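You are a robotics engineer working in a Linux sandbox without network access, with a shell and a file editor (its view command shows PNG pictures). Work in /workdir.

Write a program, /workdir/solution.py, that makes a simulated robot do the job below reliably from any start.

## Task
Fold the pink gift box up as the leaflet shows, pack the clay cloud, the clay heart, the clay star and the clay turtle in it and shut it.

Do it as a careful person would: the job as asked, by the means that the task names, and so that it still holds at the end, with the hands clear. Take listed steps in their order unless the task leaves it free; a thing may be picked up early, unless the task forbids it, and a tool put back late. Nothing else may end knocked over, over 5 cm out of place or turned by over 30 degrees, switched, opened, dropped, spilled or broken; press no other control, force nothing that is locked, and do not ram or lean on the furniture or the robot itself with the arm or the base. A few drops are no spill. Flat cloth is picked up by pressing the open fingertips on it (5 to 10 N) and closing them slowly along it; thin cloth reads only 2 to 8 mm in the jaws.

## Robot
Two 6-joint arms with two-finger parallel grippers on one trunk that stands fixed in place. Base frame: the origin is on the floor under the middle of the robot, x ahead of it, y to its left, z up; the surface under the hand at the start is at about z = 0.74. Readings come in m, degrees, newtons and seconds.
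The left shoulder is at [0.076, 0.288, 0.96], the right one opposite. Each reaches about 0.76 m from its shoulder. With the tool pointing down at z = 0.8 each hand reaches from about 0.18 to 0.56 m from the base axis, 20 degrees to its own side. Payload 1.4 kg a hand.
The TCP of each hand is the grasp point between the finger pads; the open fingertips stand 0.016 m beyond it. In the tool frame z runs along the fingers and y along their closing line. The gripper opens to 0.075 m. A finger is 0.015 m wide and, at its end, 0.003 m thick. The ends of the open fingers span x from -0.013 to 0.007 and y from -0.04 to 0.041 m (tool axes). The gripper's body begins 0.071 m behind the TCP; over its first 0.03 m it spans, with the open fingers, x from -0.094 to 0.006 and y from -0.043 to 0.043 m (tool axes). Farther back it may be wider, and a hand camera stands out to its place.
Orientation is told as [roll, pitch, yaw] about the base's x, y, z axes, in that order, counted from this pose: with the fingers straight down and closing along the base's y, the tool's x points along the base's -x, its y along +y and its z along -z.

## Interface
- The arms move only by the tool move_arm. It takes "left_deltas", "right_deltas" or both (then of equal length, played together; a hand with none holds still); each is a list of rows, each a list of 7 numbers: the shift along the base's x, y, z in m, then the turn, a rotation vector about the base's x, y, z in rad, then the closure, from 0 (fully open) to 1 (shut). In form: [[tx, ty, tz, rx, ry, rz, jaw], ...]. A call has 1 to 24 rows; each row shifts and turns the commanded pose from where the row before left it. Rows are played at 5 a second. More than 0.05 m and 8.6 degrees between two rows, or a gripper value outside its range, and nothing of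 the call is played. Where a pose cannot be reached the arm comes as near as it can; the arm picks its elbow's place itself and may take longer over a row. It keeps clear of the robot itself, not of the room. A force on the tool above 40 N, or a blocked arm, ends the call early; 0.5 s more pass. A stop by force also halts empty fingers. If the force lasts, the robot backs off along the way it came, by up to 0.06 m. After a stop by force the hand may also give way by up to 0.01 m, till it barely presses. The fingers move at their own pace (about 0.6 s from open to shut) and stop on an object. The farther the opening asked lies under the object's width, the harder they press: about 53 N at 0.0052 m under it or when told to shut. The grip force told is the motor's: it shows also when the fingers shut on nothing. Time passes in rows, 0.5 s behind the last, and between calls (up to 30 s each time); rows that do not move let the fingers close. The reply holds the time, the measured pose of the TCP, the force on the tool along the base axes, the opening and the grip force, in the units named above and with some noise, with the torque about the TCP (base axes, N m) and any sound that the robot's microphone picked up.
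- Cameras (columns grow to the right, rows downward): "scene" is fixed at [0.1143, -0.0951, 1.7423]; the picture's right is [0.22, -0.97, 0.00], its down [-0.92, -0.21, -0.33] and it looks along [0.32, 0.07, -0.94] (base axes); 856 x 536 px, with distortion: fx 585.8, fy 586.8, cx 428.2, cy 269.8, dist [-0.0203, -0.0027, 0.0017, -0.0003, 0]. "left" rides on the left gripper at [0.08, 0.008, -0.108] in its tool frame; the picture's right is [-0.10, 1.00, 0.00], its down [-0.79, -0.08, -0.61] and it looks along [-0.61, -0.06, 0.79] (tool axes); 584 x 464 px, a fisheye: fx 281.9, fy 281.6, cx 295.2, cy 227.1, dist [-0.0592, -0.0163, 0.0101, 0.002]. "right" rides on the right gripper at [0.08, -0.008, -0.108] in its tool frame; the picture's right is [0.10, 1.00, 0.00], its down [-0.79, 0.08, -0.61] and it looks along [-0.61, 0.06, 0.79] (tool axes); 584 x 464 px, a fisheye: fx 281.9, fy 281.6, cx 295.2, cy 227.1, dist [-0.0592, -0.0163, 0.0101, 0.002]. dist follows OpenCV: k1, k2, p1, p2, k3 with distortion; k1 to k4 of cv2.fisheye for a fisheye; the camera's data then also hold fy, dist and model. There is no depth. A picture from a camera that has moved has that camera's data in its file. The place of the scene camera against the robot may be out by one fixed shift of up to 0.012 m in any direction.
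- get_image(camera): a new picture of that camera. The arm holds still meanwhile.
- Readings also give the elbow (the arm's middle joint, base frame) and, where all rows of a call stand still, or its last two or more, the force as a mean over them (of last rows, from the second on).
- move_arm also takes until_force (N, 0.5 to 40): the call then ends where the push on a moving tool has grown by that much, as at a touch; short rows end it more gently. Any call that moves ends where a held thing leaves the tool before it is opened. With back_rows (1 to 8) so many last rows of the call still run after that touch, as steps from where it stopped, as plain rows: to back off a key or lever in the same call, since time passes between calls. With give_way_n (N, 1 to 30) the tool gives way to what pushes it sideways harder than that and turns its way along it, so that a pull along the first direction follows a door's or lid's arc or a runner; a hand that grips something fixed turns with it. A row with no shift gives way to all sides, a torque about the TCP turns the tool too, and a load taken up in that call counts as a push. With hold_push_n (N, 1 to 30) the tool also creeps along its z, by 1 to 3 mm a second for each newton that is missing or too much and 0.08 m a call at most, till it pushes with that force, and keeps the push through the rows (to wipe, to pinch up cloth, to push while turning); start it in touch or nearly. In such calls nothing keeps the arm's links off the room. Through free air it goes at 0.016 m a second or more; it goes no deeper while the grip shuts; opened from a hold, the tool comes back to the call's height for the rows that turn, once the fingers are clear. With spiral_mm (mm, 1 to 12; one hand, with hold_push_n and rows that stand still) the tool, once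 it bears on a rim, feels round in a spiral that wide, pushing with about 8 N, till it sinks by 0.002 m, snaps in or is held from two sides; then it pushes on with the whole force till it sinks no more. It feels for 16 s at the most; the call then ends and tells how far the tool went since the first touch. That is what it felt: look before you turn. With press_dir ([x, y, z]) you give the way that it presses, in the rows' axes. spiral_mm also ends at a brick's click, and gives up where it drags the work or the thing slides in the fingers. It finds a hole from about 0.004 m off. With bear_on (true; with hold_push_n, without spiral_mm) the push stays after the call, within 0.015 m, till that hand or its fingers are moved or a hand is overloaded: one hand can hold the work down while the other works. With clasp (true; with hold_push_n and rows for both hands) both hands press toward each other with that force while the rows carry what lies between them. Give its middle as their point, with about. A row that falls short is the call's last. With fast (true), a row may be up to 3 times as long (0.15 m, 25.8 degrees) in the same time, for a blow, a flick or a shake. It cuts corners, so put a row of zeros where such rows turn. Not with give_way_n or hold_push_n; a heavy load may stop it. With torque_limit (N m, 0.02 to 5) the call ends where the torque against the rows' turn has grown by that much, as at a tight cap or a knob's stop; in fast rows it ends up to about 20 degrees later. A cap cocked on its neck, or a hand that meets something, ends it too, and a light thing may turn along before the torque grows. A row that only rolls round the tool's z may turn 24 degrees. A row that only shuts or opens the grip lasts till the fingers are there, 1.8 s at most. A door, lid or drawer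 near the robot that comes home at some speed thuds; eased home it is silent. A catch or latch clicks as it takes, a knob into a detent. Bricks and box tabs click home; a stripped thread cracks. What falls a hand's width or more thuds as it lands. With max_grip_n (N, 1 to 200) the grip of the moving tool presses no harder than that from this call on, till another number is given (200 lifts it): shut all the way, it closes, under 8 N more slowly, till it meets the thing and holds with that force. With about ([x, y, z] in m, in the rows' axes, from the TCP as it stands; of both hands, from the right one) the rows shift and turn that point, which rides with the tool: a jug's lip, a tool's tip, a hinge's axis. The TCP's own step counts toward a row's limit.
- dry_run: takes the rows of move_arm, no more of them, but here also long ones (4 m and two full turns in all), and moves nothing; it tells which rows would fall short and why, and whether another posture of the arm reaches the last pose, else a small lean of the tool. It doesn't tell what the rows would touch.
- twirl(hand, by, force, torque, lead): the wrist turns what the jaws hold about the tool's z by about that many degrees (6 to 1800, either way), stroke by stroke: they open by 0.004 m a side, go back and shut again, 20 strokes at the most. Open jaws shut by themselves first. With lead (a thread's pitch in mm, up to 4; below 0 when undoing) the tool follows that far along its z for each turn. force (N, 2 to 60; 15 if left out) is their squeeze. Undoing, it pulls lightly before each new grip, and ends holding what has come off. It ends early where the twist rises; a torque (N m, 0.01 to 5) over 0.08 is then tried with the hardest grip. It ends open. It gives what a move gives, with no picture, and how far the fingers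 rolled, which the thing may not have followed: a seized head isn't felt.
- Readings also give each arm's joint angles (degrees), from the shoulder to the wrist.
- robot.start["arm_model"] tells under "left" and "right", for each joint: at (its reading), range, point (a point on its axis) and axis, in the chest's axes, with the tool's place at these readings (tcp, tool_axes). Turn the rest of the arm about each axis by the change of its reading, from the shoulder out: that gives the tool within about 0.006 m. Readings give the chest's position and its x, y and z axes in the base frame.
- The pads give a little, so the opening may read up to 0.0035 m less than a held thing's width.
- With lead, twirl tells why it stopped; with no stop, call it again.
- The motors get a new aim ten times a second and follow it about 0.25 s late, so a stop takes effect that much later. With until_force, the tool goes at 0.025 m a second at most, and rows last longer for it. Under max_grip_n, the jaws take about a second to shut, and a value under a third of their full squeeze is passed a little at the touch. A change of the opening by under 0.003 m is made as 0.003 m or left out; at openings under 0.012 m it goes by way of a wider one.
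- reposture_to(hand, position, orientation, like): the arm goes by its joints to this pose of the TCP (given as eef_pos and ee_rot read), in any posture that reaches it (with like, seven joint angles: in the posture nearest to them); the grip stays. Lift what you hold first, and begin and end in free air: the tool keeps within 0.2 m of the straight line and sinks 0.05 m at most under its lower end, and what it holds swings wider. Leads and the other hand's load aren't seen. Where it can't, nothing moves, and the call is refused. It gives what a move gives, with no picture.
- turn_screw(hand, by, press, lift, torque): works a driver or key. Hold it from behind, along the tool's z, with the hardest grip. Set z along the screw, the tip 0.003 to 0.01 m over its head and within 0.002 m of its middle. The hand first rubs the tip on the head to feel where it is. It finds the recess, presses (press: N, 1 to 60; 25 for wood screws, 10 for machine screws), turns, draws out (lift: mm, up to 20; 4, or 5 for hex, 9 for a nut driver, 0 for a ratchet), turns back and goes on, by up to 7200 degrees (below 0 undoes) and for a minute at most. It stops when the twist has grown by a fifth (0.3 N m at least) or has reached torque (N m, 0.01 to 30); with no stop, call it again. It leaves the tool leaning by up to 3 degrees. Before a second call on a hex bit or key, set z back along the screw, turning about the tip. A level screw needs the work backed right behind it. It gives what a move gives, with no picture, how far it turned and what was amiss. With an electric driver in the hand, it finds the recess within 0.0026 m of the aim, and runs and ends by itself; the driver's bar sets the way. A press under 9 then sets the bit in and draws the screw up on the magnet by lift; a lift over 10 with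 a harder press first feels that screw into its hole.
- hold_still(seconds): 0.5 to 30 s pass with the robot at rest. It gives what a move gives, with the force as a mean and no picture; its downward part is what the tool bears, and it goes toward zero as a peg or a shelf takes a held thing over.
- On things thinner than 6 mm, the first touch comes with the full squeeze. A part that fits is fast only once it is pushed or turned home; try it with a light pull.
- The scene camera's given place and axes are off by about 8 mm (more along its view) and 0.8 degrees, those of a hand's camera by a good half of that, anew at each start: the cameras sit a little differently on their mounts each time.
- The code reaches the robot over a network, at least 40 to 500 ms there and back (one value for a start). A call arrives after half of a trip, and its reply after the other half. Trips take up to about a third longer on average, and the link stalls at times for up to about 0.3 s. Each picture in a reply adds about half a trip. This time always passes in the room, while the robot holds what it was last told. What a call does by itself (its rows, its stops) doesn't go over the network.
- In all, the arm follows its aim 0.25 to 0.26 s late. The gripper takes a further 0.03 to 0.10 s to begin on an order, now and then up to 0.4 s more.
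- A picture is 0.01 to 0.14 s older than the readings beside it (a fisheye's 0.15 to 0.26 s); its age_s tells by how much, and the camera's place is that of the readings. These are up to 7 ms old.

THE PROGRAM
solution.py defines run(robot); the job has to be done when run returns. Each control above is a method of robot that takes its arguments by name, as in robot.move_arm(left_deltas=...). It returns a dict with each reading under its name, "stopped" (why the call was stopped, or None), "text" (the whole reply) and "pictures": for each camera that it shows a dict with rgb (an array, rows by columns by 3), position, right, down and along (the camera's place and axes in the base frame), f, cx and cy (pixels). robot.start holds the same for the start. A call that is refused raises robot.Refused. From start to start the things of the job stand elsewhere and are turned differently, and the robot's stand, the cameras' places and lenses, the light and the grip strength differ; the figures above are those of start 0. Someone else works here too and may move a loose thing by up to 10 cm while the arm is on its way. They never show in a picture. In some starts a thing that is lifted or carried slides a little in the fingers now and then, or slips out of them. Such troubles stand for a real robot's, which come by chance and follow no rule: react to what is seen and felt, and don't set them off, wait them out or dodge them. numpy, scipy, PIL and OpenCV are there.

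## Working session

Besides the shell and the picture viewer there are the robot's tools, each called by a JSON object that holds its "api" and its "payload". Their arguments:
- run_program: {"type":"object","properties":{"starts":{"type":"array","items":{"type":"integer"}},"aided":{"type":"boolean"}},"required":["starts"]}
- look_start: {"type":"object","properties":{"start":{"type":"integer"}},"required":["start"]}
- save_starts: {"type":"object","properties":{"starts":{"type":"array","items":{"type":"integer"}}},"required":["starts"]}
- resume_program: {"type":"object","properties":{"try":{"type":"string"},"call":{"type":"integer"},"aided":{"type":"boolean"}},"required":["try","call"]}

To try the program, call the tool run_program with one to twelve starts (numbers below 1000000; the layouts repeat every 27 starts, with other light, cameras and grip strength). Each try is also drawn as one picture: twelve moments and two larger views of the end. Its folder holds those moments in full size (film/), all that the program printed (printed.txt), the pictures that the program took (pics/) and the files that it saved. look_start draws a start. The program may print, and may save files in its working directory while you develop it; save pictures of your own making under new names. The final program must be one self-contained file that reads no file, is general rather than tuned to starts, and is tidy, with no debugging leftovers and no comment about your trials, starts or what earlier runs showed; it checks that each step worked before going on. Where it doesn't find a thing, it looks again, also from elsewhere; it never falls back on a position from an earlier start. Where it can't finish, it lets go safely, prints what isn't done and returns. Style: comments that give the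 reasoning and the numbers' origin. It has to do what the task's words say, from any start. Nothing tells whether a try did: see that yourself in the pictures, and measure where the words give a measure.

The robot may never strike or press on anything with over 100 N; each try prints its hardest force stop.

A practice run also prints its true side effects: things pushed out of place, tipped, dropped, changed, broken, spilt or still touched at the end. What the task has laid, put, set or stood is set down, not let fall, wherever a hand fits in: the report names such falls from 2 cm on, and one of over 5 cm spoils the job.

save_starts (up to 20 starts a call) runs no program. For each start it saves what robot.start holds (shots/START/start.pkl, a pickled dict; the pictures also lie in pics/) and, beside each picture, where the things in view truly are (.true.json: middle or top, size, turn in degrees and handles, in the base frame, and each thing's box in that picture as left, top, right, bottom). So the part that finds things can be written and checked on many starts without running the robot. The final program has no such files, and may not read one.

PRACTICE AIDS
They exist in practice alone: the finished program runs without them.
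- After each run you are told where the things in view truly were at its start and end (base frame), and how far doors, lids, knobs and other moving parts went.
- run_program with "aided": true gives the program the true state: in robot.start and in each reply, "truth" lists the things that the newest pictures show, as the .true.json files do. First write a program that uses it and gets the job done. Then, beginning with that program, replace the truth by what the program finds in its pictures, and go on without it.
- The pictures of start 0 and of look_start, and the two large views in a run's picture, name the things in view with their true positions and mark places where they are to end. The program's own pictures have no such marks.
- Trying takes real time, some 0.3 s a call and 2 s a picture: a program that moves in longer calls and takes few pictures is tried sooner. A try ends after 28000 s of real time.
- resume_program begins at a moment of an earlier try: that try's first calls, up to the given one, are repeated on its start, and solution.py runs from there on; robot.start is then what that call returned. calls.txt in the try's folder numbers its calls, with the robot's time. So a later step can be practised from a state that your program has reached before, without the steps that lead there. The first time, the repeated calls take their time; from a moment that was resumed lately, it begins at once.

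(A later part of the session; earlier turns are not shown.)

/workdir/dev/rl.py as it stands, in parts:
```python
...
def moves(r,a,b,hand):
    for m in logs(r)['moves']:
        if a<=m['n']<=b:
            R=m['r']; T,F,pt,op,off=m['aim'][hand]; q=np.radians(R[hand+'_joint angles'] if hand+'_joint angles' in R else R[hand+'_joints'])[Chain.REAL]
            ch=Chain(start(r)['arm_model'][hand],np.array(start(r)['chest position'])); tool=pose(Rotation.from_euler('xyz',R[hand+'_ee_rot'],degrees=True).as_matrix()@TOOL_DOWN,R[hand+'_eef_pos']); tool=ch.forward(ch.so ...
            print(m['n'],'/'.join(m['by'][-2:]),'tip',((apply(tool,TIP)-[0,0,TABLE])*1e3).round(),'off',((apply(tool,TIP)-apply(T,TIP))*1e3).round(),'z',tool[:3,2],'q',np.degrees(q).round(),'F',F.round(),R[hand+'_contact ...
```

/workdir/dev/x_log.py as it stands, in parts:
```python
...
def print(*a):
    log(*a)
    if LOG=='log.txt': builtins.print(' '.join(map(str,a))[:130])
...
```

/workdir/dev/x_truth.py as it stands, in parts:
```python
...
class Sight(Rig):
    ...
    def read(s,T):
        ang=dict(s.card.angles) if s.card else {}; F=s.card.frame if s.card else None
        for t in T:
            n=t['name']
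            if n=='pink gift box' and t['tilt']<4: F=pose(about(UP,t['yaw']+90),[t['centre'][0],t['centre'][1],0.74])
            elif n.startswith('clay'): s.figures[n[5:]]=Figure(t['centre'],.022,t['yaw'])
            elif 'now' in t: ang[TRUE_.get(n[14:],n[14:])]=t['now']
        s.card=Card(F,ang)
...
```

```bash
cd /workdir; cut -c1-220 runs/039_start0/log.txt; cat dev/rl.py
```

```text
STEP 0 t=0 finding the things
  state [ 0.345 -0.083  1.701] 
  figs heart [499  86][-6 -4] star [ 472 -353][-18  -5] turtle [ 647 -247][-19 -11] cloud [459 221][ -8 -11]
  survey [-8. -4. -1.] leaflet [0.58 0.02 0.57 0.47] left_end 0.40 [[-1.0, -0.4, 0.7, -0.2, -0.5, -1.3], [-1.1, 0.5, 0.2, 2.7, 0.6, 4.1]]
STEP 41 t=74 putting the cloud aside
   look 44 l ok 0/0 [-8 -4 -1] 
   look 57 l ok 106/6 [-8 -4 -1] 
  state [ 0.345 -0.083  1.735] 
  figs heart [501  84][-4 -6] star [ 472 -353][-18  -5] turtle [ 647 -247][-19 -11] cloud [340 376][-5 -2]
STEP 57 t=108 putting the heart aside
   look 61 l ok 119/10 [-7 -5 -2] 
   look 76 l ok 91/8 [-7 -5 -1] 
  state [ 0.346 -0.084  1.539] 
  figs heart [414 373][-6 -1] star [ 472 -353][-18  -5] turtle [ 647 -247][-19 -11] cloud [343 376][-2 -2]
STEP 76 t=145 putting the turtle aside
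   look 80 r ok 56/0 [-8 -5 -2] 
Trouble in putting the turtle aside: the turtle is not in the right hand
   at 88 [('<lambda>', 2007), ('put_aside', 1910), ('carry', 1867), ('check_figure', 1890)]
   look 95 s ok 196/2 [-8 -5 -1] 
   look 98 l ok 178/0 [-8 -5 -1] 
   look 102 r ok 191/0 [-9 -5 -1] 
  state [ 0.344 -0.084  1.602] 
  figs heart [417 370][-3 -4] star [ 471 -352][-19  -4] turtle [ 670 -248][-15 -10] cloud [345 374][ 0 -4]
STEP 103 t=199 putting the turtle aside
   look 106 r ok 50/0 [-9 -5 -2] 
   look 122 r ok 38/0 [-9 -4 -2] 
  state [ 0.344 -0.083  1.246] 
  figs heart [417 370][-3 -4] star [ 471 -352][-19  -4] turtle [268 125][-2 -8] cloud [345 374][ 0 -4]
STEP 122 t=237 putting the turtle aside
   look 127 l ok 127/1 [-10  -5  -2] 
   look 143 l ok 0/0 [-10  -5  -2] 
  state [ 0.343 -0.084  1.456] 
  figs heart [410 365][-10  -9] star [ 471 -352][-19  -4] turtle [261 325][-5 -6] cloud [344 367][ -1 -11]
STEP 143 t=285 putting the star aside
   look 147 r ok 106/0 [-11  -5  -1] 
   look 161 r ok 78/1 [-11  -4  -2] 
  state [ 0.342 -0.083  1.278] 
  figs heart [410 365][-10  -9] star [289 103][-10  -3] turtle [261 325][-5 -6] cloud [344 367][ -1 -11]
STEP 161 t=321 putting the star aside
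   look 165 l ok 114/2 [-11  -5  -2] 
   look 178 l ok 119/4 [-11  -5  -2] 
  state [ 0.342 -0.084  1.485] 
  figs heart [410 370][-10  -4] star [365 299][-9 -3] turtle [265 329][-1 -2] cloud [340 374][-5 -4]
STEP 178 t=355 raising the first side
   plan  right [ 0.34 -0.08  1.48] score 0.74 (None, 0.06) 1.1s
   look 182 l ok 114/3 [-12  -5  -2] 
   look 186 r ok 100/2 [-12  -3  -2] 
   !! 191 {'right hand out of reach, approached as far as the arm can': 'row 1 (row 1: the arm would meet the other arm; short by 0.004 m and 0.0 degrees)'}
Trouble in raising the first side: right hand out of reach, approached as far as the arm can
   at 191 [('first_side', 1515), ('hold_and_lift', 1494), ('lift_edge', 1479), ('move', 546), ('play', 571)]
   !! 192 {'left hand out of reach, approached as far as the arm can': 'row 1 (row 1: the arm would meet the other arm; short by 0.018 m and 2.0 degrees)'}
   !! 196 {'right hand out of reach, approached as far as the arm can': 'row 2 (row 2: the arm would meet the other arm; short by 0.009 m and 2.0 degrees)'}
   look 202 s ok 187/0 x13 [-9 -4 -1] 
   look 205 l ok 174/4 [-8 -4 -1] 
   look 209 r ok 165/0 [-8 -4 -1] 
  state [ 0.332 -0.053 -4.699] rs=4
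  figs heart [416 370][-4 -4] star [370 297][-4 -5] turtle [263 329][-3 -2] cloud [343 375][-2 -3]
STEP 210 t=414 raising the first side
   plan  left [ 0.33 -0.05 -4.7 ] score 0.60 (None, 0.11) 1.3s
   look 214 r ok 125/0 [-9 -2 -1] 
   look 218 l ok 70/1 [-10  -4  -1] 
   look 221 l ok 70/0 [-11  -5  -1] 
   look 224 l ok 71/0 [-12  -5  -1] 
Trouble in raising the first side: the card is not where it was seen
   at 224 [('first_side', 1515), ('hold_and_lift', 1494), ('lift_edge', 1470), ('hover', 1307)]
   !! 225 {'stopped': 'stopped in row 6 (left hand): the force on the tool passed its limit at 41 N (the readings are from after the stop); the commanded pose is now the measured one'}
   look 235 s ok 185/4 x13 [-9 -3 -1] rs=4+8 ls=0+27
   GUARD
   refit 187/6
   look 238 l ok 164/1 [-8 -3 -1] 
   look 242 r ok 164/0 [-7 -3 -1] 
  state [ 0.333 -0.052 -4.635] rs=4
  figs heart [415 371][-5 -3] star [370 298][-4 -4] turtle [263 330][-3 -1] cloud [343 376][-2 -2]
STEP 243 t=471 raising the first side
   plan  left [ 0.33 -0.05 -4.63] score 0.44 (None, 0.11) 1.2s
   look 248 r ok 132/0 [-8 -2 -1] 
   look 251 r ok 129/0 [-7 -2 -1] 
   look 254 r ok 130/0 [-7 -2 -1] 
Trouble in raising the first side: the card is not where it was seen
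   at 254 [('first_side', 1512), ('press', 1377), ('hover', 1307)]
   !! 256 {'right hand out of reach, approached as far as the arm can': 'row 9 (row 9: joint 4 at its end (1 is at the shoulder); short by 0.01 m and 2.0 degrees)'}
   look 259 s ok 187/0 x13 [-8 -3 -1] 
   look 262 l ok 160/2 [-8 -3 -1] 
   look 266 r ok 175/0 [-8 -3 -1] 
  state [ 0.332 -0.052 -4.73 ] rs=4
  figs heart [416 371][-4 -3] star [370 298][-4 -4] turtle [263 330][-3 -1] cloud [343 376][-2 -2]
STEP 267 t=518 raising the first side
   plan  left [ 0.33 -0.05 -4.73] score 0.45 (None, 0.06) 1.0s
   look 271 r ok 105/3 [-9 -2 -1] 
   look 275 l ok 90/1 [-9 -2 -1] 
   !! 280 {'stopped': 'stopped in row 1 (left hand): the arm was blocked (hand on something outside); the commanded pose is now the measured one'}
Trouble in raising the first side: stopped in row 1 (left hand): the arm was blocked (hand on something outside); the commanded pose is now the measured one
   at 280 [('first_side', 1515), ('hold_and_lift', 1494), ('lift_edge', 1479), ('move', 546), ('play', 571)]
   look 291 s ok 187/1 x13 [-8 -3 -1] 
   look 294 l ok 158/0 [-8 -3 -1] 
   look 298 r ok 161/0 [-8 -3 -1] 
  state [ 0.332 -0.052 -4.82 ] rs=4
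  figs heart [416 371][-4 -3] star [370 298][-4 -4] turtle [263 330][-3 -1] cloud [345 375][ 0 -3]
STEP 299 t=576 raising the first side
   plan  left [ 0.33 -0.05 -4.82] score 0.14 (None, 0.06) 1.2s
   look 303 r ok 102/0 [-9 -3 -1] 
   look 306 r ok 114/0 [-9 -3 -1] 
   look 309 r ok 113/0 [-9 -2 -1] 
Trouble in raising the first side: the card is not where it was seen
   at 309 [('first_side', 1512), ('press', 1377), ('hover', 1307)]
   look 313 s ok 186/0 x13 [-8 -5  0] rs=4+19
   GUARD
   refit 187/1
   look 316 l ok 158/0 [-7 -3 -1] 
   look 320 r ok 163/0 [-7 -3 -1] 
  state [ 0.333 -0.052 -4.785] rs=4
  figs heart [416 372][-4 -2] star [370 298][-4 -4] turtle [263 331][-3  0] cloud [353 369][ 8 -9]
STEP 321 t=613 raising the first side
Not done: raising the first side, and what follows it.
# helpers for real-run logs
import pickle,sys,time,types,glob
for f in sorted(glob.glob('/workdir/src/[a-g]_*.py')): exec(compile(open(f).read(),f,'exec'))
np.set_printoptions(suppress=True,linewidth=200,precision=2)
class Loader(pickle.Unpickler):
    def persistent_load(s,n): return globals()[n]
def load(p): return Loader(open(p,'rb')).load()
def rundir(r): return r if r.startswith('/') else '/workdir/runs/'+r
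def logs(r):
    L=load(rundir(r)+'/log.pkl'); F=sorted(glob.glob(rundir(r)+'/pics/*.png'),key=lambda p:int(p.split('/')[-1].split('_')[0]))
    for e,f in zip(L['looks'][::-1],F[::-1]): e['file']=f
    return L
def start(r): return pickle.load(open('/workdir/shots/%d/start.pkl'%(int(r.split('start' if 'start' in r else 'tw')[1])%27),'rb'))
def job(r,n=None):
    ns=sorted(int(p.split('job')[-1][:-4]) for p in glob.glob(rundir(r)+'/job*.pkl')); n=max(k for k in ns if n is None or k<=n)
    return load(rundir(r)+'/job%d.pkl'%n)
def pic(S,r,e):
    for a in S.arms: a.joints,a.goal,a.offsets,mount,a.opening,a.wanted_opening=e['arms'][a.name]
    p=dict(e['pic'])
    if 'rgb' not in p: p['rgb']=cv2.imread(e['file'])[...,::-1].copy()
    P=Picture(p,{'left':S.left,'right':S.right}.get(e['cam']),np.vstack([a.balls() for a in S.arms if a.name!=e['cam']])); P.entry=e; return P
def draw(S,p,state=None,tag=''):
    state=S.state if state is None else state
    im=p.rgb[...,::-1].copy(); e=Edges(S.card_of(state),S.camera(p,state)[0],p)
    if len(e.panels):
        m=e.find(np.full(len(e.panels),2.5))
        for c,f,x in zip(e.centres,e.free,m): cv2.circle(im,tuple((c*16).astype(int)),18,((0,200,0) if f else (255,128,0)) if abs(x)<2.5 else (0,0,255),-1,cv2.LINE_AA,4)
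    im=cv2.resize(im,(584,464)); cv2.putText(im,'%d %s'%(p.entry['n'],tag),(4,18),0,.6,(0,255,255),2); return im
def sheet(ims,path='/workdir/pics/a.jpg',cols=3,scale=1):
    ims=ims+[0*ims[0]]*(-len(ims)%cols); im=np.vstack([np.hstack(ims[i:i+cols]) for i in range(0,len(ims),cols)]); cv2.imwrite(path,cv2.resize(im,None,fx=scale,fy=scale,interpolation=cv2.INTER_AREA))
def show(r,ns,scale=.8,cols=3):
    L=logs(r); ims=[]
    for e in L['looks']:
        if e['n'] in ns:
            S=job(r,max(e['n'],60)) if not r.startswith('/') else Job(types.SimpleNamespace(start=start(r))); p=pic(S,r,e)
            for a in S.arms: a.mount=e['arms'][a.name][3]
            ims.append(draw(S,p,e.get('post',S.state)))
    sheet(ims,scale=scale,cols=cols)
def moves(r,a,b,hand):
    for m in logs(r)['moves']:
        if a<=m['n']<=b:
            R=m['r']; T,F,pt,op,off=m['aim'][hand]; q=np.radians(R[hand+'_joint angles'] if hand+'_joint angles' in R else R[hand+'_joints'])[Chain.REAL]
            ch=Chain(start(r)['arm_model'][hand],np.array(start(r)['chest position'])); tool=pose(Rotation.from_euler('xyz',R[hand+'_ee_rot'],degrees=True).as_matrix()@TOOL_DOWN,R[hand+'_eef_pos']); tool=ch.forward(ch.solve(tool)[0]+off)[0]
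            print(m['n'],'/'.join(m['by'][-2:]),'tip',((apply(tool,TIP)-[0,0,TABLE])*1e3).round(),'off',((apply(tool,TIP)-apply(T,TIP))*1e3).round(),'z',tool[:3,2],'q',np.degrees(q).round(),'F',F.round(),R[hand+'_contact_force'],'op %.1f'%(R[hand+'_opening']*1e3),'g',R[hand+'_gripper_force'])
```

```bash
cd /workdir; cat src/c_arm.py
```

```text
# ---------------------------------------------------------------------------
# The arms
# ---------------------------------------------------------------------------
OPEN = 0.075
TIP = np.array([0.0, 0.0, 0.016])  # between the fingers' ends, in tool axes
GAINS = np.array([80, 80, 80, 10, 10, 10.0])  # N m per rad by which a joint yields
LAG = np.radians([0.3, 0.55, 0.55, 0.4, 0.42, 0.38])  # how far friction keeps a joint behind
STAND = (0.18, 0.93)  # the plate that the arms stand on ends at this x and lies under this z
# The parts of a hand that stick out most, as balls: camera, the body's corners, motor, wrist, fingertips.
BULK = np.array([(0.085, 0, -0.112, 0.022), *[(x, y, -0.086, 0.016) for x in (-0.08, -0.008) for y in (-0.028, 0.028)],
                 (-0.044, 0, -0.14, 0.034), (-0.044, 0, -0.185, 0.042), (0, 0, -0.02, 0.01)])


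def hand_balls(opening, tool=np.eye(4)):
    """The gripper as balls (x, y, z, radius)."""
    balls = []
    for depth in (0.001, 0.012, 0.026, 0.042, 0.06, 0.076):
        # A finger is a pyramid: its back slants by 45 degrees, its outer face by 16.
        radius = 0.0015 + 0.145 * depth
        for x in np.linspace(0.006 - radius, radius - 0.009 - depth, 2 + int(depth / 0.018)):
            balls += [(x, s * (opening / 2 + radius), TIP[2] - depth, radius) for s in (1, -1)]
    balls += [(x, y, -0.086, 0.016) for x in (-0.08, -0.056, -0.032, -0.008) for y in (-0.028, 0, 0.028)]
    balls += [(-0.044, 0, z, 0.034) for z in (-0.115, -0.14, -0.166)]  # the motor
    balls += [(x, 0, -0.115, 0.01) for x in (0, 0.02, 0.04, 0.06)] + [BULK[0]]  # the camera on its stalk
    return moved(np.array(balls), tool)


def moved(balls, frame):
    return np.column_stack([apply(frame, balls[:, :3]), balls[:, 3]])


def apart(balls, others):
    return (cdist(balls[:, :3], others[:, :3]) - balls[:, 3:] - others[:, 3]).min(initial=1)


def from_stand(points):
    return np.maximum(points[..., 0] - STAND[0], points[..., 2] - STAND[1])


def backed(tool, distance):
    return tool @ shift([0, 0, -distance])


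class Aim:
    """A pose of the tool, the force that a point of it is to put on the world there, and the jaws' opening."""

    def __init__(self, tool, force=(0, 0, 0), point=TIP, opening=None):
        self.tool, self.force, self.point = tool, np.array(force, float), np.array(point, float)
        self.opening = opening

    def toward(self, other, share):
        opening = None if other.opening is None else self.opening + share * (other.opening - self.opening)
        return Aim(between(self.tool, other.tool, share), self.force + share * (other.force - self.force),
                   other.point, opening)

    def within(self, frame):
        """This aim, which was given in the axes of a frame."""
        return Aim(frame @ self.tool, frame[:3, :3] @ self.force, self.point, self.opening)

    def pushing(self, force):
        return Aim(self.tool, force, self.point, self.opening)


class Arm:
    def __init__(self, name, start):
        self.name = name
        self.side = 1 if name == "left" else -1
        self.chain = Chain(start["arm_model"][name], np.array(start["chest position"]))
        self.offsets = np.zeros(6)  # true joints minus read joints
        self.trim = np.zeros(6)  # what the command needs besides, as learnt from the readings
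        self.note(start)
        self.mount = inverse(self.reading) @ View(start["pictures"][name]).frame
        self.wanted_opening = OPEN
        self.restart()

    def note(self, reply):
        angles = Rotation.from_euler("xyz", reply[self.name + "_ee_rot"], degrees=True)
        self.reading = pose(angles.as_matrix() @ TOOL_DOWN, reply[self.name + "_eef_pos"])
        self.joints = self.chain.solve(self.reading)[0]
        self.opening = reply[self.name + "_opening"]

    def restart(self):
        """After a stop the robot counts the next rows from where the tool stands."""
        self.command = self.reading
        self.goal = self.loaded = self.joints
        self.way = np.zeros(6)
        self.force, self.point = np.zeros(3), TIP

    @property
    def tool(self):
        return self.chain.forward(self.joints + self.offsets)[0]

    @property
    def aim(self):
        return Aim(self.chain.forward(self.goal + self.offsets)[0], self.force, self.point, self.wanted_opening)

    def solve(self, tool):
        """True joints for a pose, and the degrees to spare; the robot limits the joints as it reads them."""
        joints, spare = self.chain.solve(tool)
        read = joints - self.offsets
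        room = np.minimum(np.minimum(joints, read) - self.chain.low, self.chain.high - np.maximum(joints, read))
        return joints, np.minimum(spare, np.degrees(room.min(-1)))

    def spare(self, tool):
        return self.solve(tool)[1]

    def command_for(self, aim):
        """The pose to ask for: beyond the aim by what the soft joints yield and their friction takes."""
        joints = self.chain.solve(aim.tool)[0]
        self.goal, self.force, self.point = joints - self.offsets, aim.force, aim.point
        if aim.opening is not None:
            self.wanted_opening = aim.opening
        loaded = self.goal + self.chain.jacobian(joints, apply(aim.tool, aim.point)) @ aim.force / GAINS
        self.way = np.clip(self.way + (loaded - self.loaded) / np.radians(0.25), -1, 1)
        self.loaded = loaded
        return self.chain.forward(np.clip(loaded + self.trim + LAG * self.way, self.chain.low, self.chain.high))[0]

    def balls(self, joints=None, hand=None):
        """The whole arm as balls, at these true joints or where it was sent."""
        tool, (shoulder, elbow, wrist, centre), _ = self.chain.forward(
            self.goal + self.offsets if joints is None else joints)
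        links = np.vstack([np.linspace(shoulder, elbow, 5)[2:], np.linspace(elbow, wrist, 6)[1:],
                           (wrist + centre) / 2])
        return np.vstack([moved(hand_balls(self.wanted_opening) if hand is None else hand, tool),
                          np.column_stack([links, np.full(len(links), 0.042)])])


def route(arm, end, clearance, margin=0.02):
    """Joint waypoints to the end; near its ends a route may be as tight as they are."""
    chain, start = arm.chain, arm.goal + arm.offsets
    ends = [(joints, clearance(joints)) for joints in (start, end)]
    levers = np.array([0.45, 0.45, 0.4, 0.25, 0.2, 0.12])  # m of the hand's way for each rad

    def length(*path):
        return norm(np.diff(path, axis=0) * levers).sum()

    def free(a, b):
        count = int(length(a, b) / 0.012) + 1
        for share in sorted(np.arange(1, count + 1) / count, key=lambda share: abs(share - 0.5)):
            joints = a + share * (b - a)
            if clearance(joints) < min(margin, *(tight - 0.002 + 0.15 * length(joints, q) for q, tight in ends)):
                return False
        return True

    def exits(joints):
        """The pose itself, and places straight back from it or above it that can be had freely."""
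        tool = chain.forward(joints)[0]
        found = [[joints]]
        for way in (UP, -tool[:3, 2]):
            path = [joints]
            for distance in (0.02, 0.05, 0.09, 0.14):
                farther, spare = arm.solve(shift(way * distance) @ tool)
                if spare < 3 or not free(path[-1], farther):
                    break
                path = path + [farther]
                found.append(path)
        return found

    outs, ins = exits(start), [path[::-1] for path in exits(end)]
    for out, back in sorted(itertools.product(outs, ins), key=lambda pair: length(*pair[0], *pair[1])):
        if free(out[-1], back[0]):
            return out + back
    # Else trees grow from both ends till they meet.
    chance = np.random.default_rng(0)
    for attempt in range(500):
        out, back = outs[chance.integers(len(outs))], ins[chance.integers(len(ins))]
        via = out[-1] + chance.random() * (back[0] - out[-1]) + chance.normal(size=6) * (0.03 + attempt / 6000) / levers
        if (via < chain.low).any() or (via > chain.high).any() or arm.spare(chain.forward(via)[0]) < 5 \
                or clearance(via) < margin:
            continue
        out, back = min(outs, key=lambda path: length(path[-1], via)), min(ins, key=lambda path: length(via, path[0]))
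        there, onward = free(out[-1], via), free(via, back[0])
        outs += [out + [via]] * there
        ins += [[via] + back] * onward
        if there and onward:
            path, shorter = out + [via] + back, [start]
            while len(path) > 1:
                path = path[next((n for n in range(len(path) - 1, 1, -1) if free(path[0], path[n])), 1):]
                shorter.append(path[0])
            return shorter
    if margin > 0.006:
        return route(arm, end, clearance, margin / 2)
    raise Trouble(f"no free way for the {arm.name} arm")


class Rig:
    """Both arms, moved by aims in the true base frame."""

    def __init__(self, robot):
        self.robot = robot
        self.left, self.right = self.arms = Arm("left", robot.start), Arm("right", robot.start)
        self.heard = ""

    def other(self, arm):
        return self.right if arm is self.left else self.left

    def move(self, paths, step=0.012, rest=0, **options):
        """Takes each arm through its aims, in step with the other; step is the way per row in m."""
        paths = {arm: aims if isinstance(aims, list) else [aims] for arm, aims in paths.items()}
        for arm, aims in paths.items():
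            if arm.spare(np.array([aim.tool for aim in aims])).min() < -3:
                raise Trouble(f"the {arm.name} hand cannot reach that far")
        rows = {arm: [] for arm in paths}
        for number in range(max(map(len, paths.values()))):
            legs = {arm: (arm.aim, aims[min(number, len(aims) - 1)]) for arm, aims in paths.items()}
            count = 1 + int(max(max(norm(gap(a.tool, b.tool) * [1, 1, 1, 0.15, 0.15, 0.15]) / step,
                                    norm(b.force - a.force) / 8) for a, b in legs.values()))
            for share in np.arange(1, count + 1) / count:
                self.add_rows(rows, {arm: arm.command_for(a.toward(b, share)) for arm, (a, b) in legs.items()})
        for _ in range(rest):
            self.add_rows(rows, {arm: arm.command for arm in paths})
        self.play(rows, options)

    @staticmethod
    def add_rows(rows, commands):
        deltas = {arm: gap(arm.command, command) for arm, command in commands.items()}
        # A row may be 0.05 m and 0.15 rad long.
        count = 1 + int(max(max(norm(d[:3]) / 0.049, norm(d[3:]) / 0.148) for d in deltas.values()))
        for arm, delta in deltas.items():
            rows[arm] += [[*map(float, delta / count), float(np.clip(1 - arm.wanted_opening / OPEN, 0, 1))]] * count
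            arm.command = commands[arm]

    def play(self, rows, options):
        total = len(next(iter(rows.values())))
        size = -(-total // -(-total // 24))
        for first in range(0, total, size):
            try:
                reply = self.robot.move_arm(
                    **{arm.name + "_deltas": rows[arm][first:first + size] for arm in rows}, **options)
                why = reply["stopped"] or next((key for key in reply if "out of reach" in key), None)
            except self.robot.Refused as refusal:
                reply, why = self.robot.hold_still(seconds=0.5), str(refusal)
            self.note(reply)
            if why:
                for arm in rows:
                    arm.restart()
                raise Trouble(why)

    def note(self, reply):
        self.heard += reply.get("heard") or ""
        for arm in self.arms:
            arm.note(reply)

    def wait(self, seconds):
        self.note(self.robot.hold_still(seconds=seconds))

    def settle(self, arm, within=0.0015):
        """In free air: brings the fingertips nearer to their aim than friction left them."""
        for _ in range(3):
            if norm(apply(arm.tool, TIP) - apply(arm.aim.tool, TIP)) < within:
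                return
            miss = np.clip(arm.goal - arm.joints, -0.02, 0.02)
            arm.way = np.where(np.abs(miss) > np.radians(0.15), np.sign(miss), arm.way)
            arm.trim = np.clip(arm.trim + miss, -0.03, 0.03)
            self.move({arm: arm.aim}, rest=1)

    def jaws(self, arm, opening, **options):
        arm.wanted_opening = opening
        self.move({arm: arm.aim}, rest=3, **options)

    def steer(self, arm, aim, force, most=8.0):
        """Takes a fingertip to its aim against a load, by pushing harder while it lags; gives the force it took."""
        for _ in range(3):
            try:
                self.move({arm: aim.pushing(force)}, step=0.008)
            except Trouble as trouble:
                # Card that slides between the fingers counts for the robot as a lost load.
                if "left the tool" not in str(trouble):
                    raise
            place = apply(aim.tool, aim.point)
            miss = place - apply(arm.tool, aim.point)
            if norm(miss) < 0.002:
                break
            levers = arm.chain.jacobian(arm.joints + arm.offsets, place)
            force = force + 0.7 * np.linalg.solve(levers.T / GAINS @ levers, miss)
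            force *= min(1, most / norm(force))
        return force
```

```bash
cd /workdir; cat src/g_job.py
```

```text
# ---------------------------------------------------------------------------
# The figures, and the job as a whole
# ---------------------------------------------------------------------------
FIGURES = ("cloud", "heart", "star", "turtle")
YAWS = np.arange(0, 360, 15)
LOAD = [(0, 0, 0.004, 0.015)]  # a figure between the fingers, as a ball
# How far a hand may lean to get at a far figure, and how far short of its middle it may take it.
REACHES = [(lean, 0) for lean in (0, 12, 24, 33, 41, 48, 55)] + [(48, 0.006), (55, 0.006), (55, 0.012)]
FIGURE_GRIP = 12
WALLS = np.array([0.07, 0.072])  # half the room inside the box


def grasps(places, yaws, lean):
    """Poses that have the middle of the pads at a figure's flanks, and the fingers' lowest corner on the table."""
    sin, cos = sincos(yaws)
    behind = np.interp(lean, [0, 54], [0.011, -0.002]) * np.column_stack([cos, sin, 0 * sin])
    # From 50 degrees on the camera would lie lower than the fingertips.
    corners = (places - behind) * [1, 1, 0] + (TABLE + np.interp(lean, [49, 55], [0, 0.007])) * UP
    return upright(corners, yaws, lean) @ shift([-0.006, 0, 0])


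def raised(tool, height):
    """A hand that leans far is near the end of its reach, so it also draws back as it rises."""
    level = tool[..., :3, 2] * [1, 1, 0]
    return shift(height * (UP - level * np.interp(norm(level), [0.45, 0.7], [0, 0.7])[..., None])) @ tool


class Packer(Folder):
    def best_pose(self, arm, name, tools, opening, costs):
        """Of these poses at the table, the best one, and its score."""
        margins = np.min([self.margin(arm, raised(tools, height)) for height in (0.01, 0.07)]
                         + [(arm.spare(tools) + 2) / 15], 0)
        hand, figures, best = hand_balls(opening), self.figure_balls(name), (-np.inf, None)
        other = self.other(arm)
        parked = other.balls(other.solve(parking(other))[0])
        for index in np.argsort(np.where(margins > 0, costs - margins, np.inf))[:200]:
            if margins[index] <= 0 or margins[index] - costs[index] <= best[0]:
                break
            balls = arm.balls(arm.solve(tools[index])[0], hand)
            margin = min(margins[index], apart(balls, figures) / 0.008 + 0.5, apart(balls, parked) / 0.04 - 1.5,
                         (self.from_room(balls[:, :3]) - balls[:, 3]).min() / 0.02,
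                         self.card.clearance(balls[balls[:, 2] - balls[:, 3] > TABLE + 0.012]) / 0.009)
            if margin > 0 and margin - costs[index] > best[0]:
                best = margin - costs[index], tools[index]
        return best

    def plan_carry(self, name, spots, costs, arms):
        """A hand, a grasp, and where it sets the figure down; it leans alike both times, so the figure lands flat."""
        figure, plans = self.figures[name], []
        awkward = np.array([figure.awkwardness(yaw) for yaw in YAWS])
        places, yaws = np.repeat(spots, len(YAWS[::2]), 0), np.tile(YAWS[::2], len(spots))
        for arm, (lean, short) in itertools.product(arms, REACHES):
            turns = np.abs((YAWS - np.degrees(np.arctan2(*-arm.tool[1::-1, 0])) + 180) % 360 - 180) / 900
            tools = grasps(figure.place - short * unit(figure.place - arm.chain.foot - figure.place[2] * UP), YAWS, lean)
            first, grasp = self.best_pose(arm, name, tools, 0.07,
                                          awkward + turns + self.fickle * self.chance.random(len(YAWS)))
            if grasp is not None:
                second, down = self.best_pose(arm, name, grasps(places, yaws, lean), 0.048,
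                                              np.repeat(costs, len(YAWS[::2])))
                if down is not None:
                    plans.append((first + second - lean / 50 - short / 0.01, arm, grasp, down))
        if not plans:
            raise Trouble(f"no way to carry the {name}")
        return max(plans, key=lambda plan: plan[0])[1:]

    def carry(self, name, targets):
        """Takes a figure to the best of the spots that targets() gives with their costs."""
        def over(tool):
            """The camera is to see the figure from above, also when the hand leans."""
            return raised(tool, np.interp(tool[2, 2], [-1, -0.6], [0.05, 0.095]))

        arm, grasp, down = self.plan_carry(name, *targets(), self.arms)
        self.park(self.other(arm))
        for _ in range(4):
            self.travel(arm, over(grasp), 0.07)
            self.figures[name].spread = 0.05
            if name not in self.look(arm, strict=False):
                raise Trouble(f"the {name} is not where it was seen")
            arm, grasp, down = self.plan_carry(name, *targets(), [arm])
            if norm(gap(over(grasp), arm.tool) * [1, 1, 1, 0.03, 0.03, 0.03]) < 0.03:
                break
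        self.move({arm: Aim(raised(grasp, 0.022))}, rest=1)
        self.settle(arm, 0.002)
        self.touch_down(arm, grasp)
        self.taken.add(name)
        try:
            self.jaws(arm, 0, max_grip_n=FIGURE_GRIP)
            self.wait(0.7)
            self.check_figure(arm, name)
            self.move({arm: Aim(raised(grasp, 0.03))})
            self.check_figure(arm, name)
            inside = self.in_box(down[:3, 3])
            self.travel(arm, raised(down, 0.07 if inside else 0.03), load=LOAD)
            self.check_figure(arm, name)
            self.settle(arm, 0.003)
            self.touch_down(arm, shift(CARD * inside * UP) @ down)
            self.jaws(arm, min(OPEN, arm.opening + 0.014))
        finally:
            self.taken.discard(name)
            self.figures[name].place[:2], self.figures[name].spread = apply(arm.tool, TIP)[:2], 0.05
        self.move({arm: [Aim(raised(down, 0.025)), Aim(over(down))]})
        self.look(arm, strict=False)

    def touch_down(self, arm, tool):
        """The figures are domes, and are held only at their very foot; so the fingertips feel for the table."""
        self.move({arm: [Aim(raised(tool, 0.008)), Aim(tool), Aim(tool, -3 * UP)]}, step=0.008, rest=2)
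        self.move({arm: Aim(shift(min(0, arm.tool[2, 3] - tool[2, 3]) * UP) @ tool)})

    @staticmethod
    def check_figure(arm, name):
        if not 0.012 < arm.opening < 0.06:
            raise Trouble(f"the {name} is not in the {arm.name} hand")

    def in_box(self, place):
        return self.locked and (np.abs(apply(inverse(self.card.frame), place)[:2]) < WALLS).all()

    def put_aside(self, name):
        """The card needs the whole middle of the table. A hand takes the figure as far to the left as it can."""
        def targets():
            spots = np.array(list(itertools.product(np.arange(0.24, 0.5, 0.025), np.arange(
                self.left_end, self.figures[name].place[1] + 0.03, -0.025), [TABLE + FIGURE_HEIGHT / 2]))).reshape(-1, 3)
            others = cdist(spots, self.figure_balls(name)[:, :3]).min(1, initial=1)
            card = np.array([self.card.clearance(np.array([[*spot, 0]])) for spot in spots])
            spots = spots[(others > 0.07) & (card > 0.045) & (self.from_room(spots) > 0.055)]
            if not len(spots):
                raise Trouble(f"no free place for the {name}")
            # Short of the left end, any place will do from which the left hand can take it on.
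            onward = 4 * np.maximum(0, norm((spots - self.left.chain.foot)[:, :2]) - 0.42)
            there = spots[:, 1] > self.aside + 0.02
            return spots, np.where(there, 3 * (self.left_end - spots[:, 1]), 0.65 + onward) + spots[:, 0]

        self.carry(name, targets)

    def pack(self, name):
        shape = self.shape()
        corners = np.array([(x, y, FIGURE_HEIGHT / 2) for x in (-0.028, 0.03) for y in (-0.031, 0.031)])
        if not any(self.in_box(figure.place) for figure in self.figures.values()):
            arm = self.arms[int(self.figures[name].place[1] < 0)]
            ways = [Way(arm, upright(np.array([[0, -0.03, 0.01], [0, 0.03, 0.01], [0, 0, 0.09]]), yaw, lean), [shape] * 3,
                        0.045, ["floor"]) for yaw in range(0, 360, 30) for lean in (0, 12)]
            self.bring(self.choose(ways, slides=self.any_slides()))
        self.let_go()

        def targets():
            spots = np.array([corner + [x, y, 0] for corner in corners for x in (-0.007, 0, 0.007) for y in (-0.007, 0, 0.007)])
            spots = apply(self.card.frame, spots)
            others = cdist(spots, self.figure_balls(name)[:, :3]).min(1, initial=1)
            # The corners far from the hand are filled first, and well out, so that room is left for the rest.
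            costs = 2 * (spots - self.card.frame[:3, 3]) @ unit(self.figures[name].place - self.card.frame[:3, 3]) \
                - 12 * norm((spots - self.card.frame[:3, 3])[:, :2]) + 40 * np.maximum(0, 0.055 - others)
            return spots[others > 0.04], costs[others > 0.04]

        self.carry(name, targets)


class Job(Packer):
    def __init__(self, robot):
        super().__init__(robot)
        self.left_end = None  # as far to the left as the table is known to go

    def views(self, arm):
        """Poses from which a hand sees the table from several sides, and then whatever stands at its back."""
        s = arm.side
        return [upright([0.4, 0.12 * s, 0.93], 0, 20), upright([0.38, 0.13 * s, 0.85], -65 * s, 20),
                upright([0.4, 0.08 * s, 0.86], 0, 35, 90 * s), upright([0.4, 0.05 * s, 0.86], -20 * s, 0),
                upright([0.42, 0.08 * s, 0.98], 12 * s, 52), upright([0.42, 0.3 * s, 0.98], -8 * s, 52)]

    def survey(self):
        """Finds blank, figures and leaflet. The blank's known cut also shows how the arms' readings err."""
        self.park(*self.arms)
        pictures = [self.picture(None)]
        for arm in self.arms:
            for tool in self.views(arm):
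                self.travel(arm, tool, OPEN)
                pictures.append(self.picture(arm))
            self.park(arm)
            self.mount_camera(arm, [picture for picture in pictures if picture.arm is arm])
        self.find_blank(pictures[:2] + pictures[7:] + pictures[2:7])
        for picture in pictures:
            self.spot_figures(picture)
        self.bounds(self.find_leaflet(pictures))

    def bounds(self, printed):
        """Room and table go at least as far to the left as the things on it, and the leaflet's print."""
        seen = [figure.place[1] + 0.06 for figure in self.figures.values()]
        room = max(*seen, *printed[:, 1], self.card.rims()[:, 1].max() + 0.03)
        self.wall, self.left_end = max(self.wall, room), min(0.41, room - 0.06)
        self.aside = min(0.27, self.left_end - 0.09)

    def look_round(self):
        """After trouble: the card from the scene's camera and from both hands, and the figures anew."""
        self.park(*self.arms)
        for figure in self.figures.values():
            figure.spread = 0.05
        self.look(None, strict=False, far=0.24, turned=177)
        for arm in self.arms:
            for lean, yaw in ((25, -45), (10, -20), (20, 0)):
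                place = np.clip(self.card.frame[:3, 3] + [-0.03, 0.09 * arm.side, 0.2], [0.3, -0.25, 0], [0.46, 0.2, 1])
                with contextlib.suppress(Trouble):
                    self.travel(arm, upright(place, yaw * arm.side, lean), OPEN)
                    self.look(arm, far=0.24, turned=177)
                    break
            self.park(arm)

    def withdraw(self):
        """Takes the load off both hands, lowers the card or a figure to what is under it, and lets everything go."""
        holder, self.holder = self.holder, None
        for arm in sorted(self.arms, key=lambda arm: bool(holder) and arm is holder.arm):
            with contextlib.suppress(Trouble):
                self.move({arm: Aim(arm.tool, opening=arm.wanted_opening)})
                if holder and arm is holder.arm:
                    self.move({arm: Aim(self.card.frames[holder.wall] @ holder.grip)})
                elif arm.wanted_opening == 0 and arm.opening > 0.016:
                    self.move({arm: Aim(shift((TABLE - apply(arm.tool, TIP)[2]) * UP) @ arm.tool)}, until_force=8)
            with contextlib.suppress(Trouble):
                if apply(arm.tool, TIP)[2] < TABLE + 0.07 or self.card and self.card.clearance(arm.balls()) < 0.012:
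                    self.open_and_leave(arm)

    def next_step(self):
        """What the card and the figures call for next, in the leaflet's order: its name, the deed, and its creases."""
        if self.card is None:
            return "finding the things", self.survey, []
        angles = self.card.angles
        if not self.taken and len(self.figures) < len(FIGURES):
            return "finding the figures", self.look_round, []
        if max(angles.values()) < 10:
            for name in sorted(self.figures, key=lambda name: -self.figures[name].place[1]):
                if self.figures[name].place[1] < self.aside:
                    return f"putting the {name} aside", lambda: self.put_aside(name), []
        if not self.locked:
            low, high = sorted(SIDES, key=angles.get)
            if angles[high] < 45:
                return "raising the first side", self.first_side, SIDES
            if angles[low] < 68:
                name = low if angles[high] >= 68 else high
                return f"raising the {name}", lambda: self.side(name), SIDES
            ears = [name for name in FOLDS if name.endswith("ear") and angles[name] < (77 if "back" in name else 66)]
            if ears:
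                return f"folding {len(ears)} ears", lambda: self.ears(ears), ears
            if angles["front"] < 20:
                return "raising the front", self.raise_front, ["front"]
            return "rolling the front over", self.front, ["front", "rim", "inner"]
        if not self.taken:
            if angles["back"] < 30:
                return "raising the back", self.back, ["back"]
            for name, least, top in (("left wing", 72, 143), ("right wing", 72, 143), ("flap", 76, 152)):
                if angles[name] < least:
                    return f"bending the {name}", lambda: self.lid_flap(name, top), [name]
            for name in sorted(self.figures, key=lambda name: self.figures[name].place[1]):
                if not self.in_box(self.figures[name].place):
                    return f"packing the {name}", lambda: self.pack(name), []
            self.taken = set(FIGURES)
        if angles["back"] + angles["lid"] < 172:
            return "shutting the lid", self.shut, ["back", "lid"]
        return None

    def work(self):
        """Does the job; gives the step that could not be done, if any."""
        tries = collections.Counter()
        while step := self.next_step():
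            name, deed, creases = step
            if tries[name] == 5:
                return name
            self.fickle = 0.12 * tries[name]
            tries[name] += 1
            try:
                deed()
            except Trouble as trouble:
                print(f"Trouble in {name}: {trouble}")
                self.withdraw()
                if self.card:
                    self.believe(self.card, 0.02, creases, 30)
                    with contextlib.suppress(Trouble):
                        self.look_round()
        return None


def run(robot):
    job = Job(robot)
    undone = job.work()
    job.withdraw()
    with contextlib.suppress(Trouble):
        job.park(*job.arms)
    print(f"Not done: {undone}, and what follows it." if undone else "The box is folded, packed and shut.")
```

```bash
cd /workdir; cat > /tmp/a.py <<'E'
exec(open('/workdir/dev/rl.py').read())
moves('039_start0',179,196,'left'); print(); moves('039_start0',183,196,'right')
print(); moves('039_start0',211,226,'left')
E
python3 /tmp/a.py | cut -c1-200; sed -n '/raising the first/,$p' runs/039_start5/log.txt | cut -c1-200 | head -40
```

```text
180 hover/travel tip [341. -50.  30.] off [-0. -3.  1.] z [ 0.01 -0.31 -0.95] q [41. 45. 91. 32. 77. 44.] F [0. 0. 0.] [-3.7, 4.1, 0.3] op 0.0 g 0.0
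181 picture/wait tip [341. -51.  30.] off [ 0. -4.  1.] z [ 0.01 -0.31 -0.95] q [41. 45. 90. 32. 77. 44.] F [0. 0. 0.] [-1.7, 2.8, 0.3] op 0.0 g 0.0
183 first_side/press tip [336. -47.  -2.] off [-5.  7. -7.] z [ 0.   -0.27 -0.96] q [42. 49. 90. 29. 78. 44.] F [  0.   0. -24.] [-0.4, -0.6, 23.3] op 0.0 g 0.1
184 hover/travel tip [335. -47.  -2.] off [-6.  7. -7.] z [ 0.   -0.27 -0.96] q [42. 49. 90. 29. 78. 44.] F [  0.   0. -24.] [-0.9, 0.2, 22.7] op 0.0 g 0.1
185 picture/wait tip [335. -47.  -2.] off [-6.  7. -7.] z [ 0.   -0.27 -0.96] q [42. 49. 90. 29. 78. 44.] F [  0.   0. -24.] [-1.0, -0.2, 23.9] op 0.0 g 0.1
187 hold_and_lift/lift_edge tip [335. -46.  -2.] off [-6.  7. -7.] z [ 0.   -0.27 -0.96] q [42. 49. 90. 29. 78. 44.] F [  0.   0. -24.] [-0.4, 1.0, 23.0] op 0.0 g 0.1
188 hold_and_lift/lift_edge tip [336. -49.  -0.] off [-4.  4. -5.] z [ 0.   -0.28 -0.96] q [42. 49. 90. 30. 78. 45.] F [  0.  -4. -24.] [-1.4, 5.6, 19.9] op 0.0 g 0.0
189 hold_and_lift/lift_edge tip [336. -49.  -0.] off [-4.  4. -5.] z [ 0.   -0.28 -0.96] q [42. 49. 90. 30. 78. 45.] F [  0.  -4. -24.] [-1.6, 6.8, 21.7] op 0.0 g 0.2
190 hold_and_lift/lift_edge tip [336. -49.  -0.] off [-4.  5. -5.] z [ 0.   -0.27 -0.96] q [42. 49. 90. 30. 78. 45.] F [  0.  -4. -24.] [-1.3, 5.5, 21.3] op 0.0 g 0.1
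191 hold_and_lift/lift_edge tip [336. -49.  -0.] off [-4.  5. -5.] z [ 0.   -0.27 -0.96] q [42. 49. 90. 30. 78. 45.] F [  0.  -4. -24.] [-1.9, 6.2, 20.6] op 0.0 g 0.1
192 withdraw/withdraw tip [336. -49.  -0.] off [0. 0. 0.] z [ 0.   -0.27 -0.96] q [42. 49. 90. 30. 78. 45.] F [0. 0. 0.] [-1.7, 4.8, 20.6] op 0.0 g 0.1
193 withdraw/open_and_leave tip [336. -49.  -0.] off [ 0. -0.  0.] z [ 0.   -0.27 -0.96] q [42. 49. 90. 30. 78. 45.] F [0. 0. 0.] [-1.3, 6.4, 20.8] op 0.0 g 0.0
194 open_and_leave/jaws tip [337. -61.   4.] off [  1. -13.   4.] z [ 0.01 -0.31 -0.95] q [43. 49. 89. 28. 77. 45.] F [0. 0. 0.] [-1.4, 2.0, 20.9] op 29.6 g 0.1
195 withdraw/open_and_leave tip [331. -32.   6.] off [ -5.   4. -37.] z [ 0.02 -0.25 -0.97] q [42. 45. 94. 29. 79. 44.] F [0. 0. 0.] [2.7, -4.8, 3.4] op 29.6 g 0.0
196 withdraw/withdraw tip [331. -30.   6.] off [ -5.   6. -37.] z [ 0.02 -0.24 -0.97] q [42. 45. 94. 29. 80. 44.] F [0. 0. 0.] [2.7, -3.6, 3.7] op 29.6 g 0.0

183 first_side/press tip [ 244. -321.  208.] off [-6. -1. -2.] z [ 0.06 -0.02 -1.  ] q [ -6. -14. 119.  67.  90.  -1.] F [0. 0. 0.] [1.4, -0.1, 1.2] op 46.0 g 0.2
184 hover/travel tip [ 348. -197.   22.] off [-2.  0.  1.] z [ 0.25  0.18 -0.95] q [ 15.  19. 133.   7.  83.  10.] F [0. 0. 0.] [0.2, -0.5, 1.8] op 50.0 g 0.1
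185 picture/wait tip [ 348. -197.   22.] off [-2.  0.  1.] z [ 0.25  0.18 -0.95] q [ 15.  19. 133.   7.  83.  10.] F [0. 0. 0.] [0.6, 0.8, 1.8] op 50.0 g 0.0
187 hold_and_lift/lift_edge tip [ 343. -196.    4.] off [-7. -1. -2.] z [ 0.23  0.17 -0.96] q [ 16.  23. 134.   4.  83.  11.] F [ 0.  0. -5.] [0.1, -0.7, 8.8] op 50.0 g 0.0
188 hold_and_lift/lift_edge tip [ 345. -179.    7.] off [-4.  7.  1.] z [ 0.24  0.21 -0.95] q [ 17.  23. 133.   3.  82.  13.] F [-0. 14. -2.] [-0.6, -13.2, 2.2] op 51.2 g 6.2
189 hold_and_lift/lift_edge tip [ 346. -177.   18.] off [-3.  6. -3.] z [ 0.24  0.11 -0.96] q [ 21.  21. 130.  10.  88.  15.] F [-0. 15. -1.] [0.2, -13.6, -3.7] op 51.2 g 6.8
190 hold_and_lift/lift_edge tip [ 346. -176.   20.] off [ -3.   0. -12.] z [ 0.24  0.1  -0.96] q [ 22.  21. 130.  10.  89.  15.] F [-0. 14. -5.] [0.1, -14.1, -2.5] op 51.2 g 6.5
191 hold_and_lift/lift_edge tip [ 346. -176.   20.] off [ -3.  -1. -13.] z [ 0.24  0.1  -0.96] q [ 22.  21. 130.  10.  89.  15.] F [-0. 14. -4.] [-0.1, -14.8, -1.9] op 51.2 g 6.1
192 withdraw/withdraw tip [ 346. -176.   20.] off [ 0.  0. -0.] z [ 0.24  0.1  -0.96] q [ 22.  21. 130.  10.  89.  15.] F [0. 0. 0.] [-0.8, -13.5, -1.9] op 51.2 g 6.2
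193 withdraw/open_and_leave tip [ 346. -176.   20.] off [0. 0. 0.] z [ 0.24  0.1  -0.96] q [ 22.  21. 130.  10.  89.  15.] F [0. 0. 0.] [-0.7, -13.6, -2.3] op 51.2 g 6.1
194 open_and_leave/jaws tip [ 356. -110.   39.] off [ 9. 66. 19.] z [ 0.26  0.35 -0.9 ] q [ 25.  21. 128.   4.  77.  19.] F [0. 0. 0.] [0.3, 0.1, -1.9] op 50.0 g 0.1
195 withdraw/open_and_leave tip [ 356. -110.   39.] off [ 9. 66. 19.] z [ 0.26  0.35 -0.9 ] q [ 25.  21. 128.   4.  77.  19.] F [0. 0. 0.] [0.9, 0.1, -0.6] op 50.0 g 0.0
196 withdraw/withdraw tip [365. -94.  48.] off [ 9. 16.  9.] z [ 0.28  0.4  -0.87] q [ 25.  21. 128.   2.  75.  20.] F [0. 0. 0.] [-1.0, -0.5, -1.8] op 50.0 g 0.1

212 hover/travel tip [230. 349. 154.] off [-20.  29. -56.] z [ 0.05  0.14 -0.99] q [-10. -13. 131.  58.  97.   1.] F [0. 0. 0.] [2.2, -0.2, -0.5] op 74.4 g 0.1
213 picture/wait tip [230. 349. 154.] off [-20.  29. -56.] z [ 0.05  0.14 -0.99] q [-10. -13. 131.  58.  97.   1.] F [0. 0. 0.] [1.3, -0.7, -0.3] op 74.4 g 0.1
215 first_side/press tip [229. 349. 154.] off [-20.  29. -56.] z [ 0.05  0.15 -0.99] q [-10. -13. 131.  58.  97.   1.] F [0. 0. 0.] [2.1, -0.6, 0.0] op 74.4 g 0.0
216 hover/travel tip [331. 140.  -0.] off [-15.  80. -21.] z [ 0.25  0.11 -0.96] q [ 34.  30. 122.  19. 103.  29.] F [0. 0. 0.] [-4.0, 16.0, 34.8] op 49.6 g 0.1
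217 picture/wait tip [331. 140.  -0.] off [-15.  80. -21.] z [ 0.25  0.12 -0.96] q [ 34.  30. 122.  19. 103.  29.] F [0. 0. 0.] [-3.3, 15.0, 34.8] op 49.6 g 0.0
219 hover/travel tip [333. 140.   1.] off [-11.  82. -20.] z [ 0.26  0.14 -0.96] q [ 34.  31. 121.  21. 104.  29.] F [0. 0. 0.] [-3.5, 14.2, 32.6] op 49.6 g 0.1
220 picture/wait tip [333. 140.   1.] off [-11.  82. -20.] z [ 0.26  0.14 -0.96] q [ 34.  31. 121.  21. 104.  29.] F [0. 0. 0.] [-2.1, 14.4, 33.2] op 49.2 g 0.2
222 hover/travel tip [333. 140.   1.] off [-11.  82. -20.] z [ 0.26  0.14 -0.95] q [ 34.  31. 121.  21. 105.  29.] F [0. 0. 0.] [-2.3, 14.9, 34.2] op 49.2 g 0.1
223 picture/wait tip [333. 140.   1.] off [-11.  82. -20.] z [ 0.26  0.14 -0.95] q [ 34.  31. 121.  21. 105.  29.] F [0. 0. 0.] [-1.8, 13.4, 33.7] op 49.2 g 0.0
225 withdraw/withdraw tip [335. 143.   7.] off [3. 3. 6.] z [ 0.29  0.17 -0.94] q [ 35.  30. 121.  22. 107.  28.] F [0. 0. 0.] [-0.7, 0.8, 4.0] op 51.2 g 0.0
226 withdraw/open_and_leave tip [336. 143.   7.] off [ 0. -0.  0.] z [ 0.29  0.17 -0.94] q [ 35.  30. 121.  22. 107.  28.] F [0. 0. 0.] [0.1, 1.3, 4.1] op 51.2 g 0.1
STEP 158 t=288 raising the first side
   plan  left [  0.37   0.04 -12.99] score 0.94 (None, 0.06) 1.1s
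   look 163 r ok 112/2 [2 0 0] 
   look 167 l ok 74/7 [ 2 -1  0] 
   !! 172 {'left hand out of reach, approached as far as the arm can': 'row 1 (row 1: the arm would meet the other arm; short by 0.003 m and 1.0 degrees)'}
Trouble in raising the first side: left hand out of reach, approached as far as the arm can
   at 172 [('first_side', 1515), ('hold_and_lift', 1494), ('lift_edge', 1479), ('move', 546), ('play', 571)]
   !! 177 {'right hand out of reach, approached as far as the arm can': 'row 1 (row 1: the arm would meet the other arm; short by 0.01 m and 1.0 degrees)'}
   look 183 s ok 30/0 x13 [ 5 -6  0] ls=0+5
   look 186 l ok 166/0 [ 3 -3  0] 
   look 190 r ok 197/0 [ 3 -1  0] 
  state [  0.356   0.011 -10.025] 
  figs heart [267 417][7 3] star [412 410][-5 -3] turtle [342 397][ 0 -6] cloud [483 327][-1  0]
STEP 191 t=344 raising the first side
   plan  left [  0.36   0.01 -10.02] score 0.67 (None, 0.11) 1.7s
   !! 195 {'stopped': 'stopped in row 15 (right hand): the force on the tool passed its limit at 66 N (the readings are from after the stop); the commanded pose is now the measured one'}
Trouble in raising the first side: stopped in row 15 (right hand): the force on the tool passed its limit at 66 N (the readings are from after the stop); the commanded pose is now the measured one
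   at 195 [('first_side', 1512), ('press', 1377), ('hover', 1303), ('travel', 1290), ('move', 546), ('play', 571)]
   look 203 s ok 29/0 x13 [ 3 -1  0] 
   look 206 l ok 165/0 [ 3 -2  0] 
   look 210 r ok 189/0 [3 0 0] 
  state [ 0.356  0.012 -9.914] 
  figs heart [265 408][ 5 -6] star [412 410][-5 -3] turtle [342 398][ 0 -5] cloud [488 316][  4 -11]
STEP 211 t=378 raising the first side
   plan  left [ 0.36  0.01 -9.91] score 0.71 (None, 0.11) 1.4s
   look 215 r ok 105/3 [2 0 0] 
   look 219 l ok 95/6 [ 3 -2  0] 
   look 222 l ok 94/7 [ 3 -2  0] 
   look 225 l ok 91/3 [ 3 -2  0] 
Trouble in raising the first side: the card is not where it was seen
   at 225 [('first_side', 1515), ('hold_and_lift', 1494), ('lift_edge', 1470), ('hover', 1307)]
   look 233 s ok 29/0 x13 [ 4 -2  0] 
   look 236 l ok 164/1 [ 4 -2  0] 
   look 240 r ok 188/0 [ 4 -1  0] 
  state [ 0.355  0.011 -9.893] 
  figs heart [266 409][ 6 -5] star [412 410][-5 -3] turtle [341 398][-1 -5] cloud [487 319][ 3 -8]
STEP 241 t=428 raising the first side
   plan  left [ 0.35  0.01 -9.89] score 0.72 (None, 0.11) 1.0s
   look 245 r ok 102/3 [ 3 -1  0] 
   look 249 l ok 68/3 [ 3 -1  0] 
```

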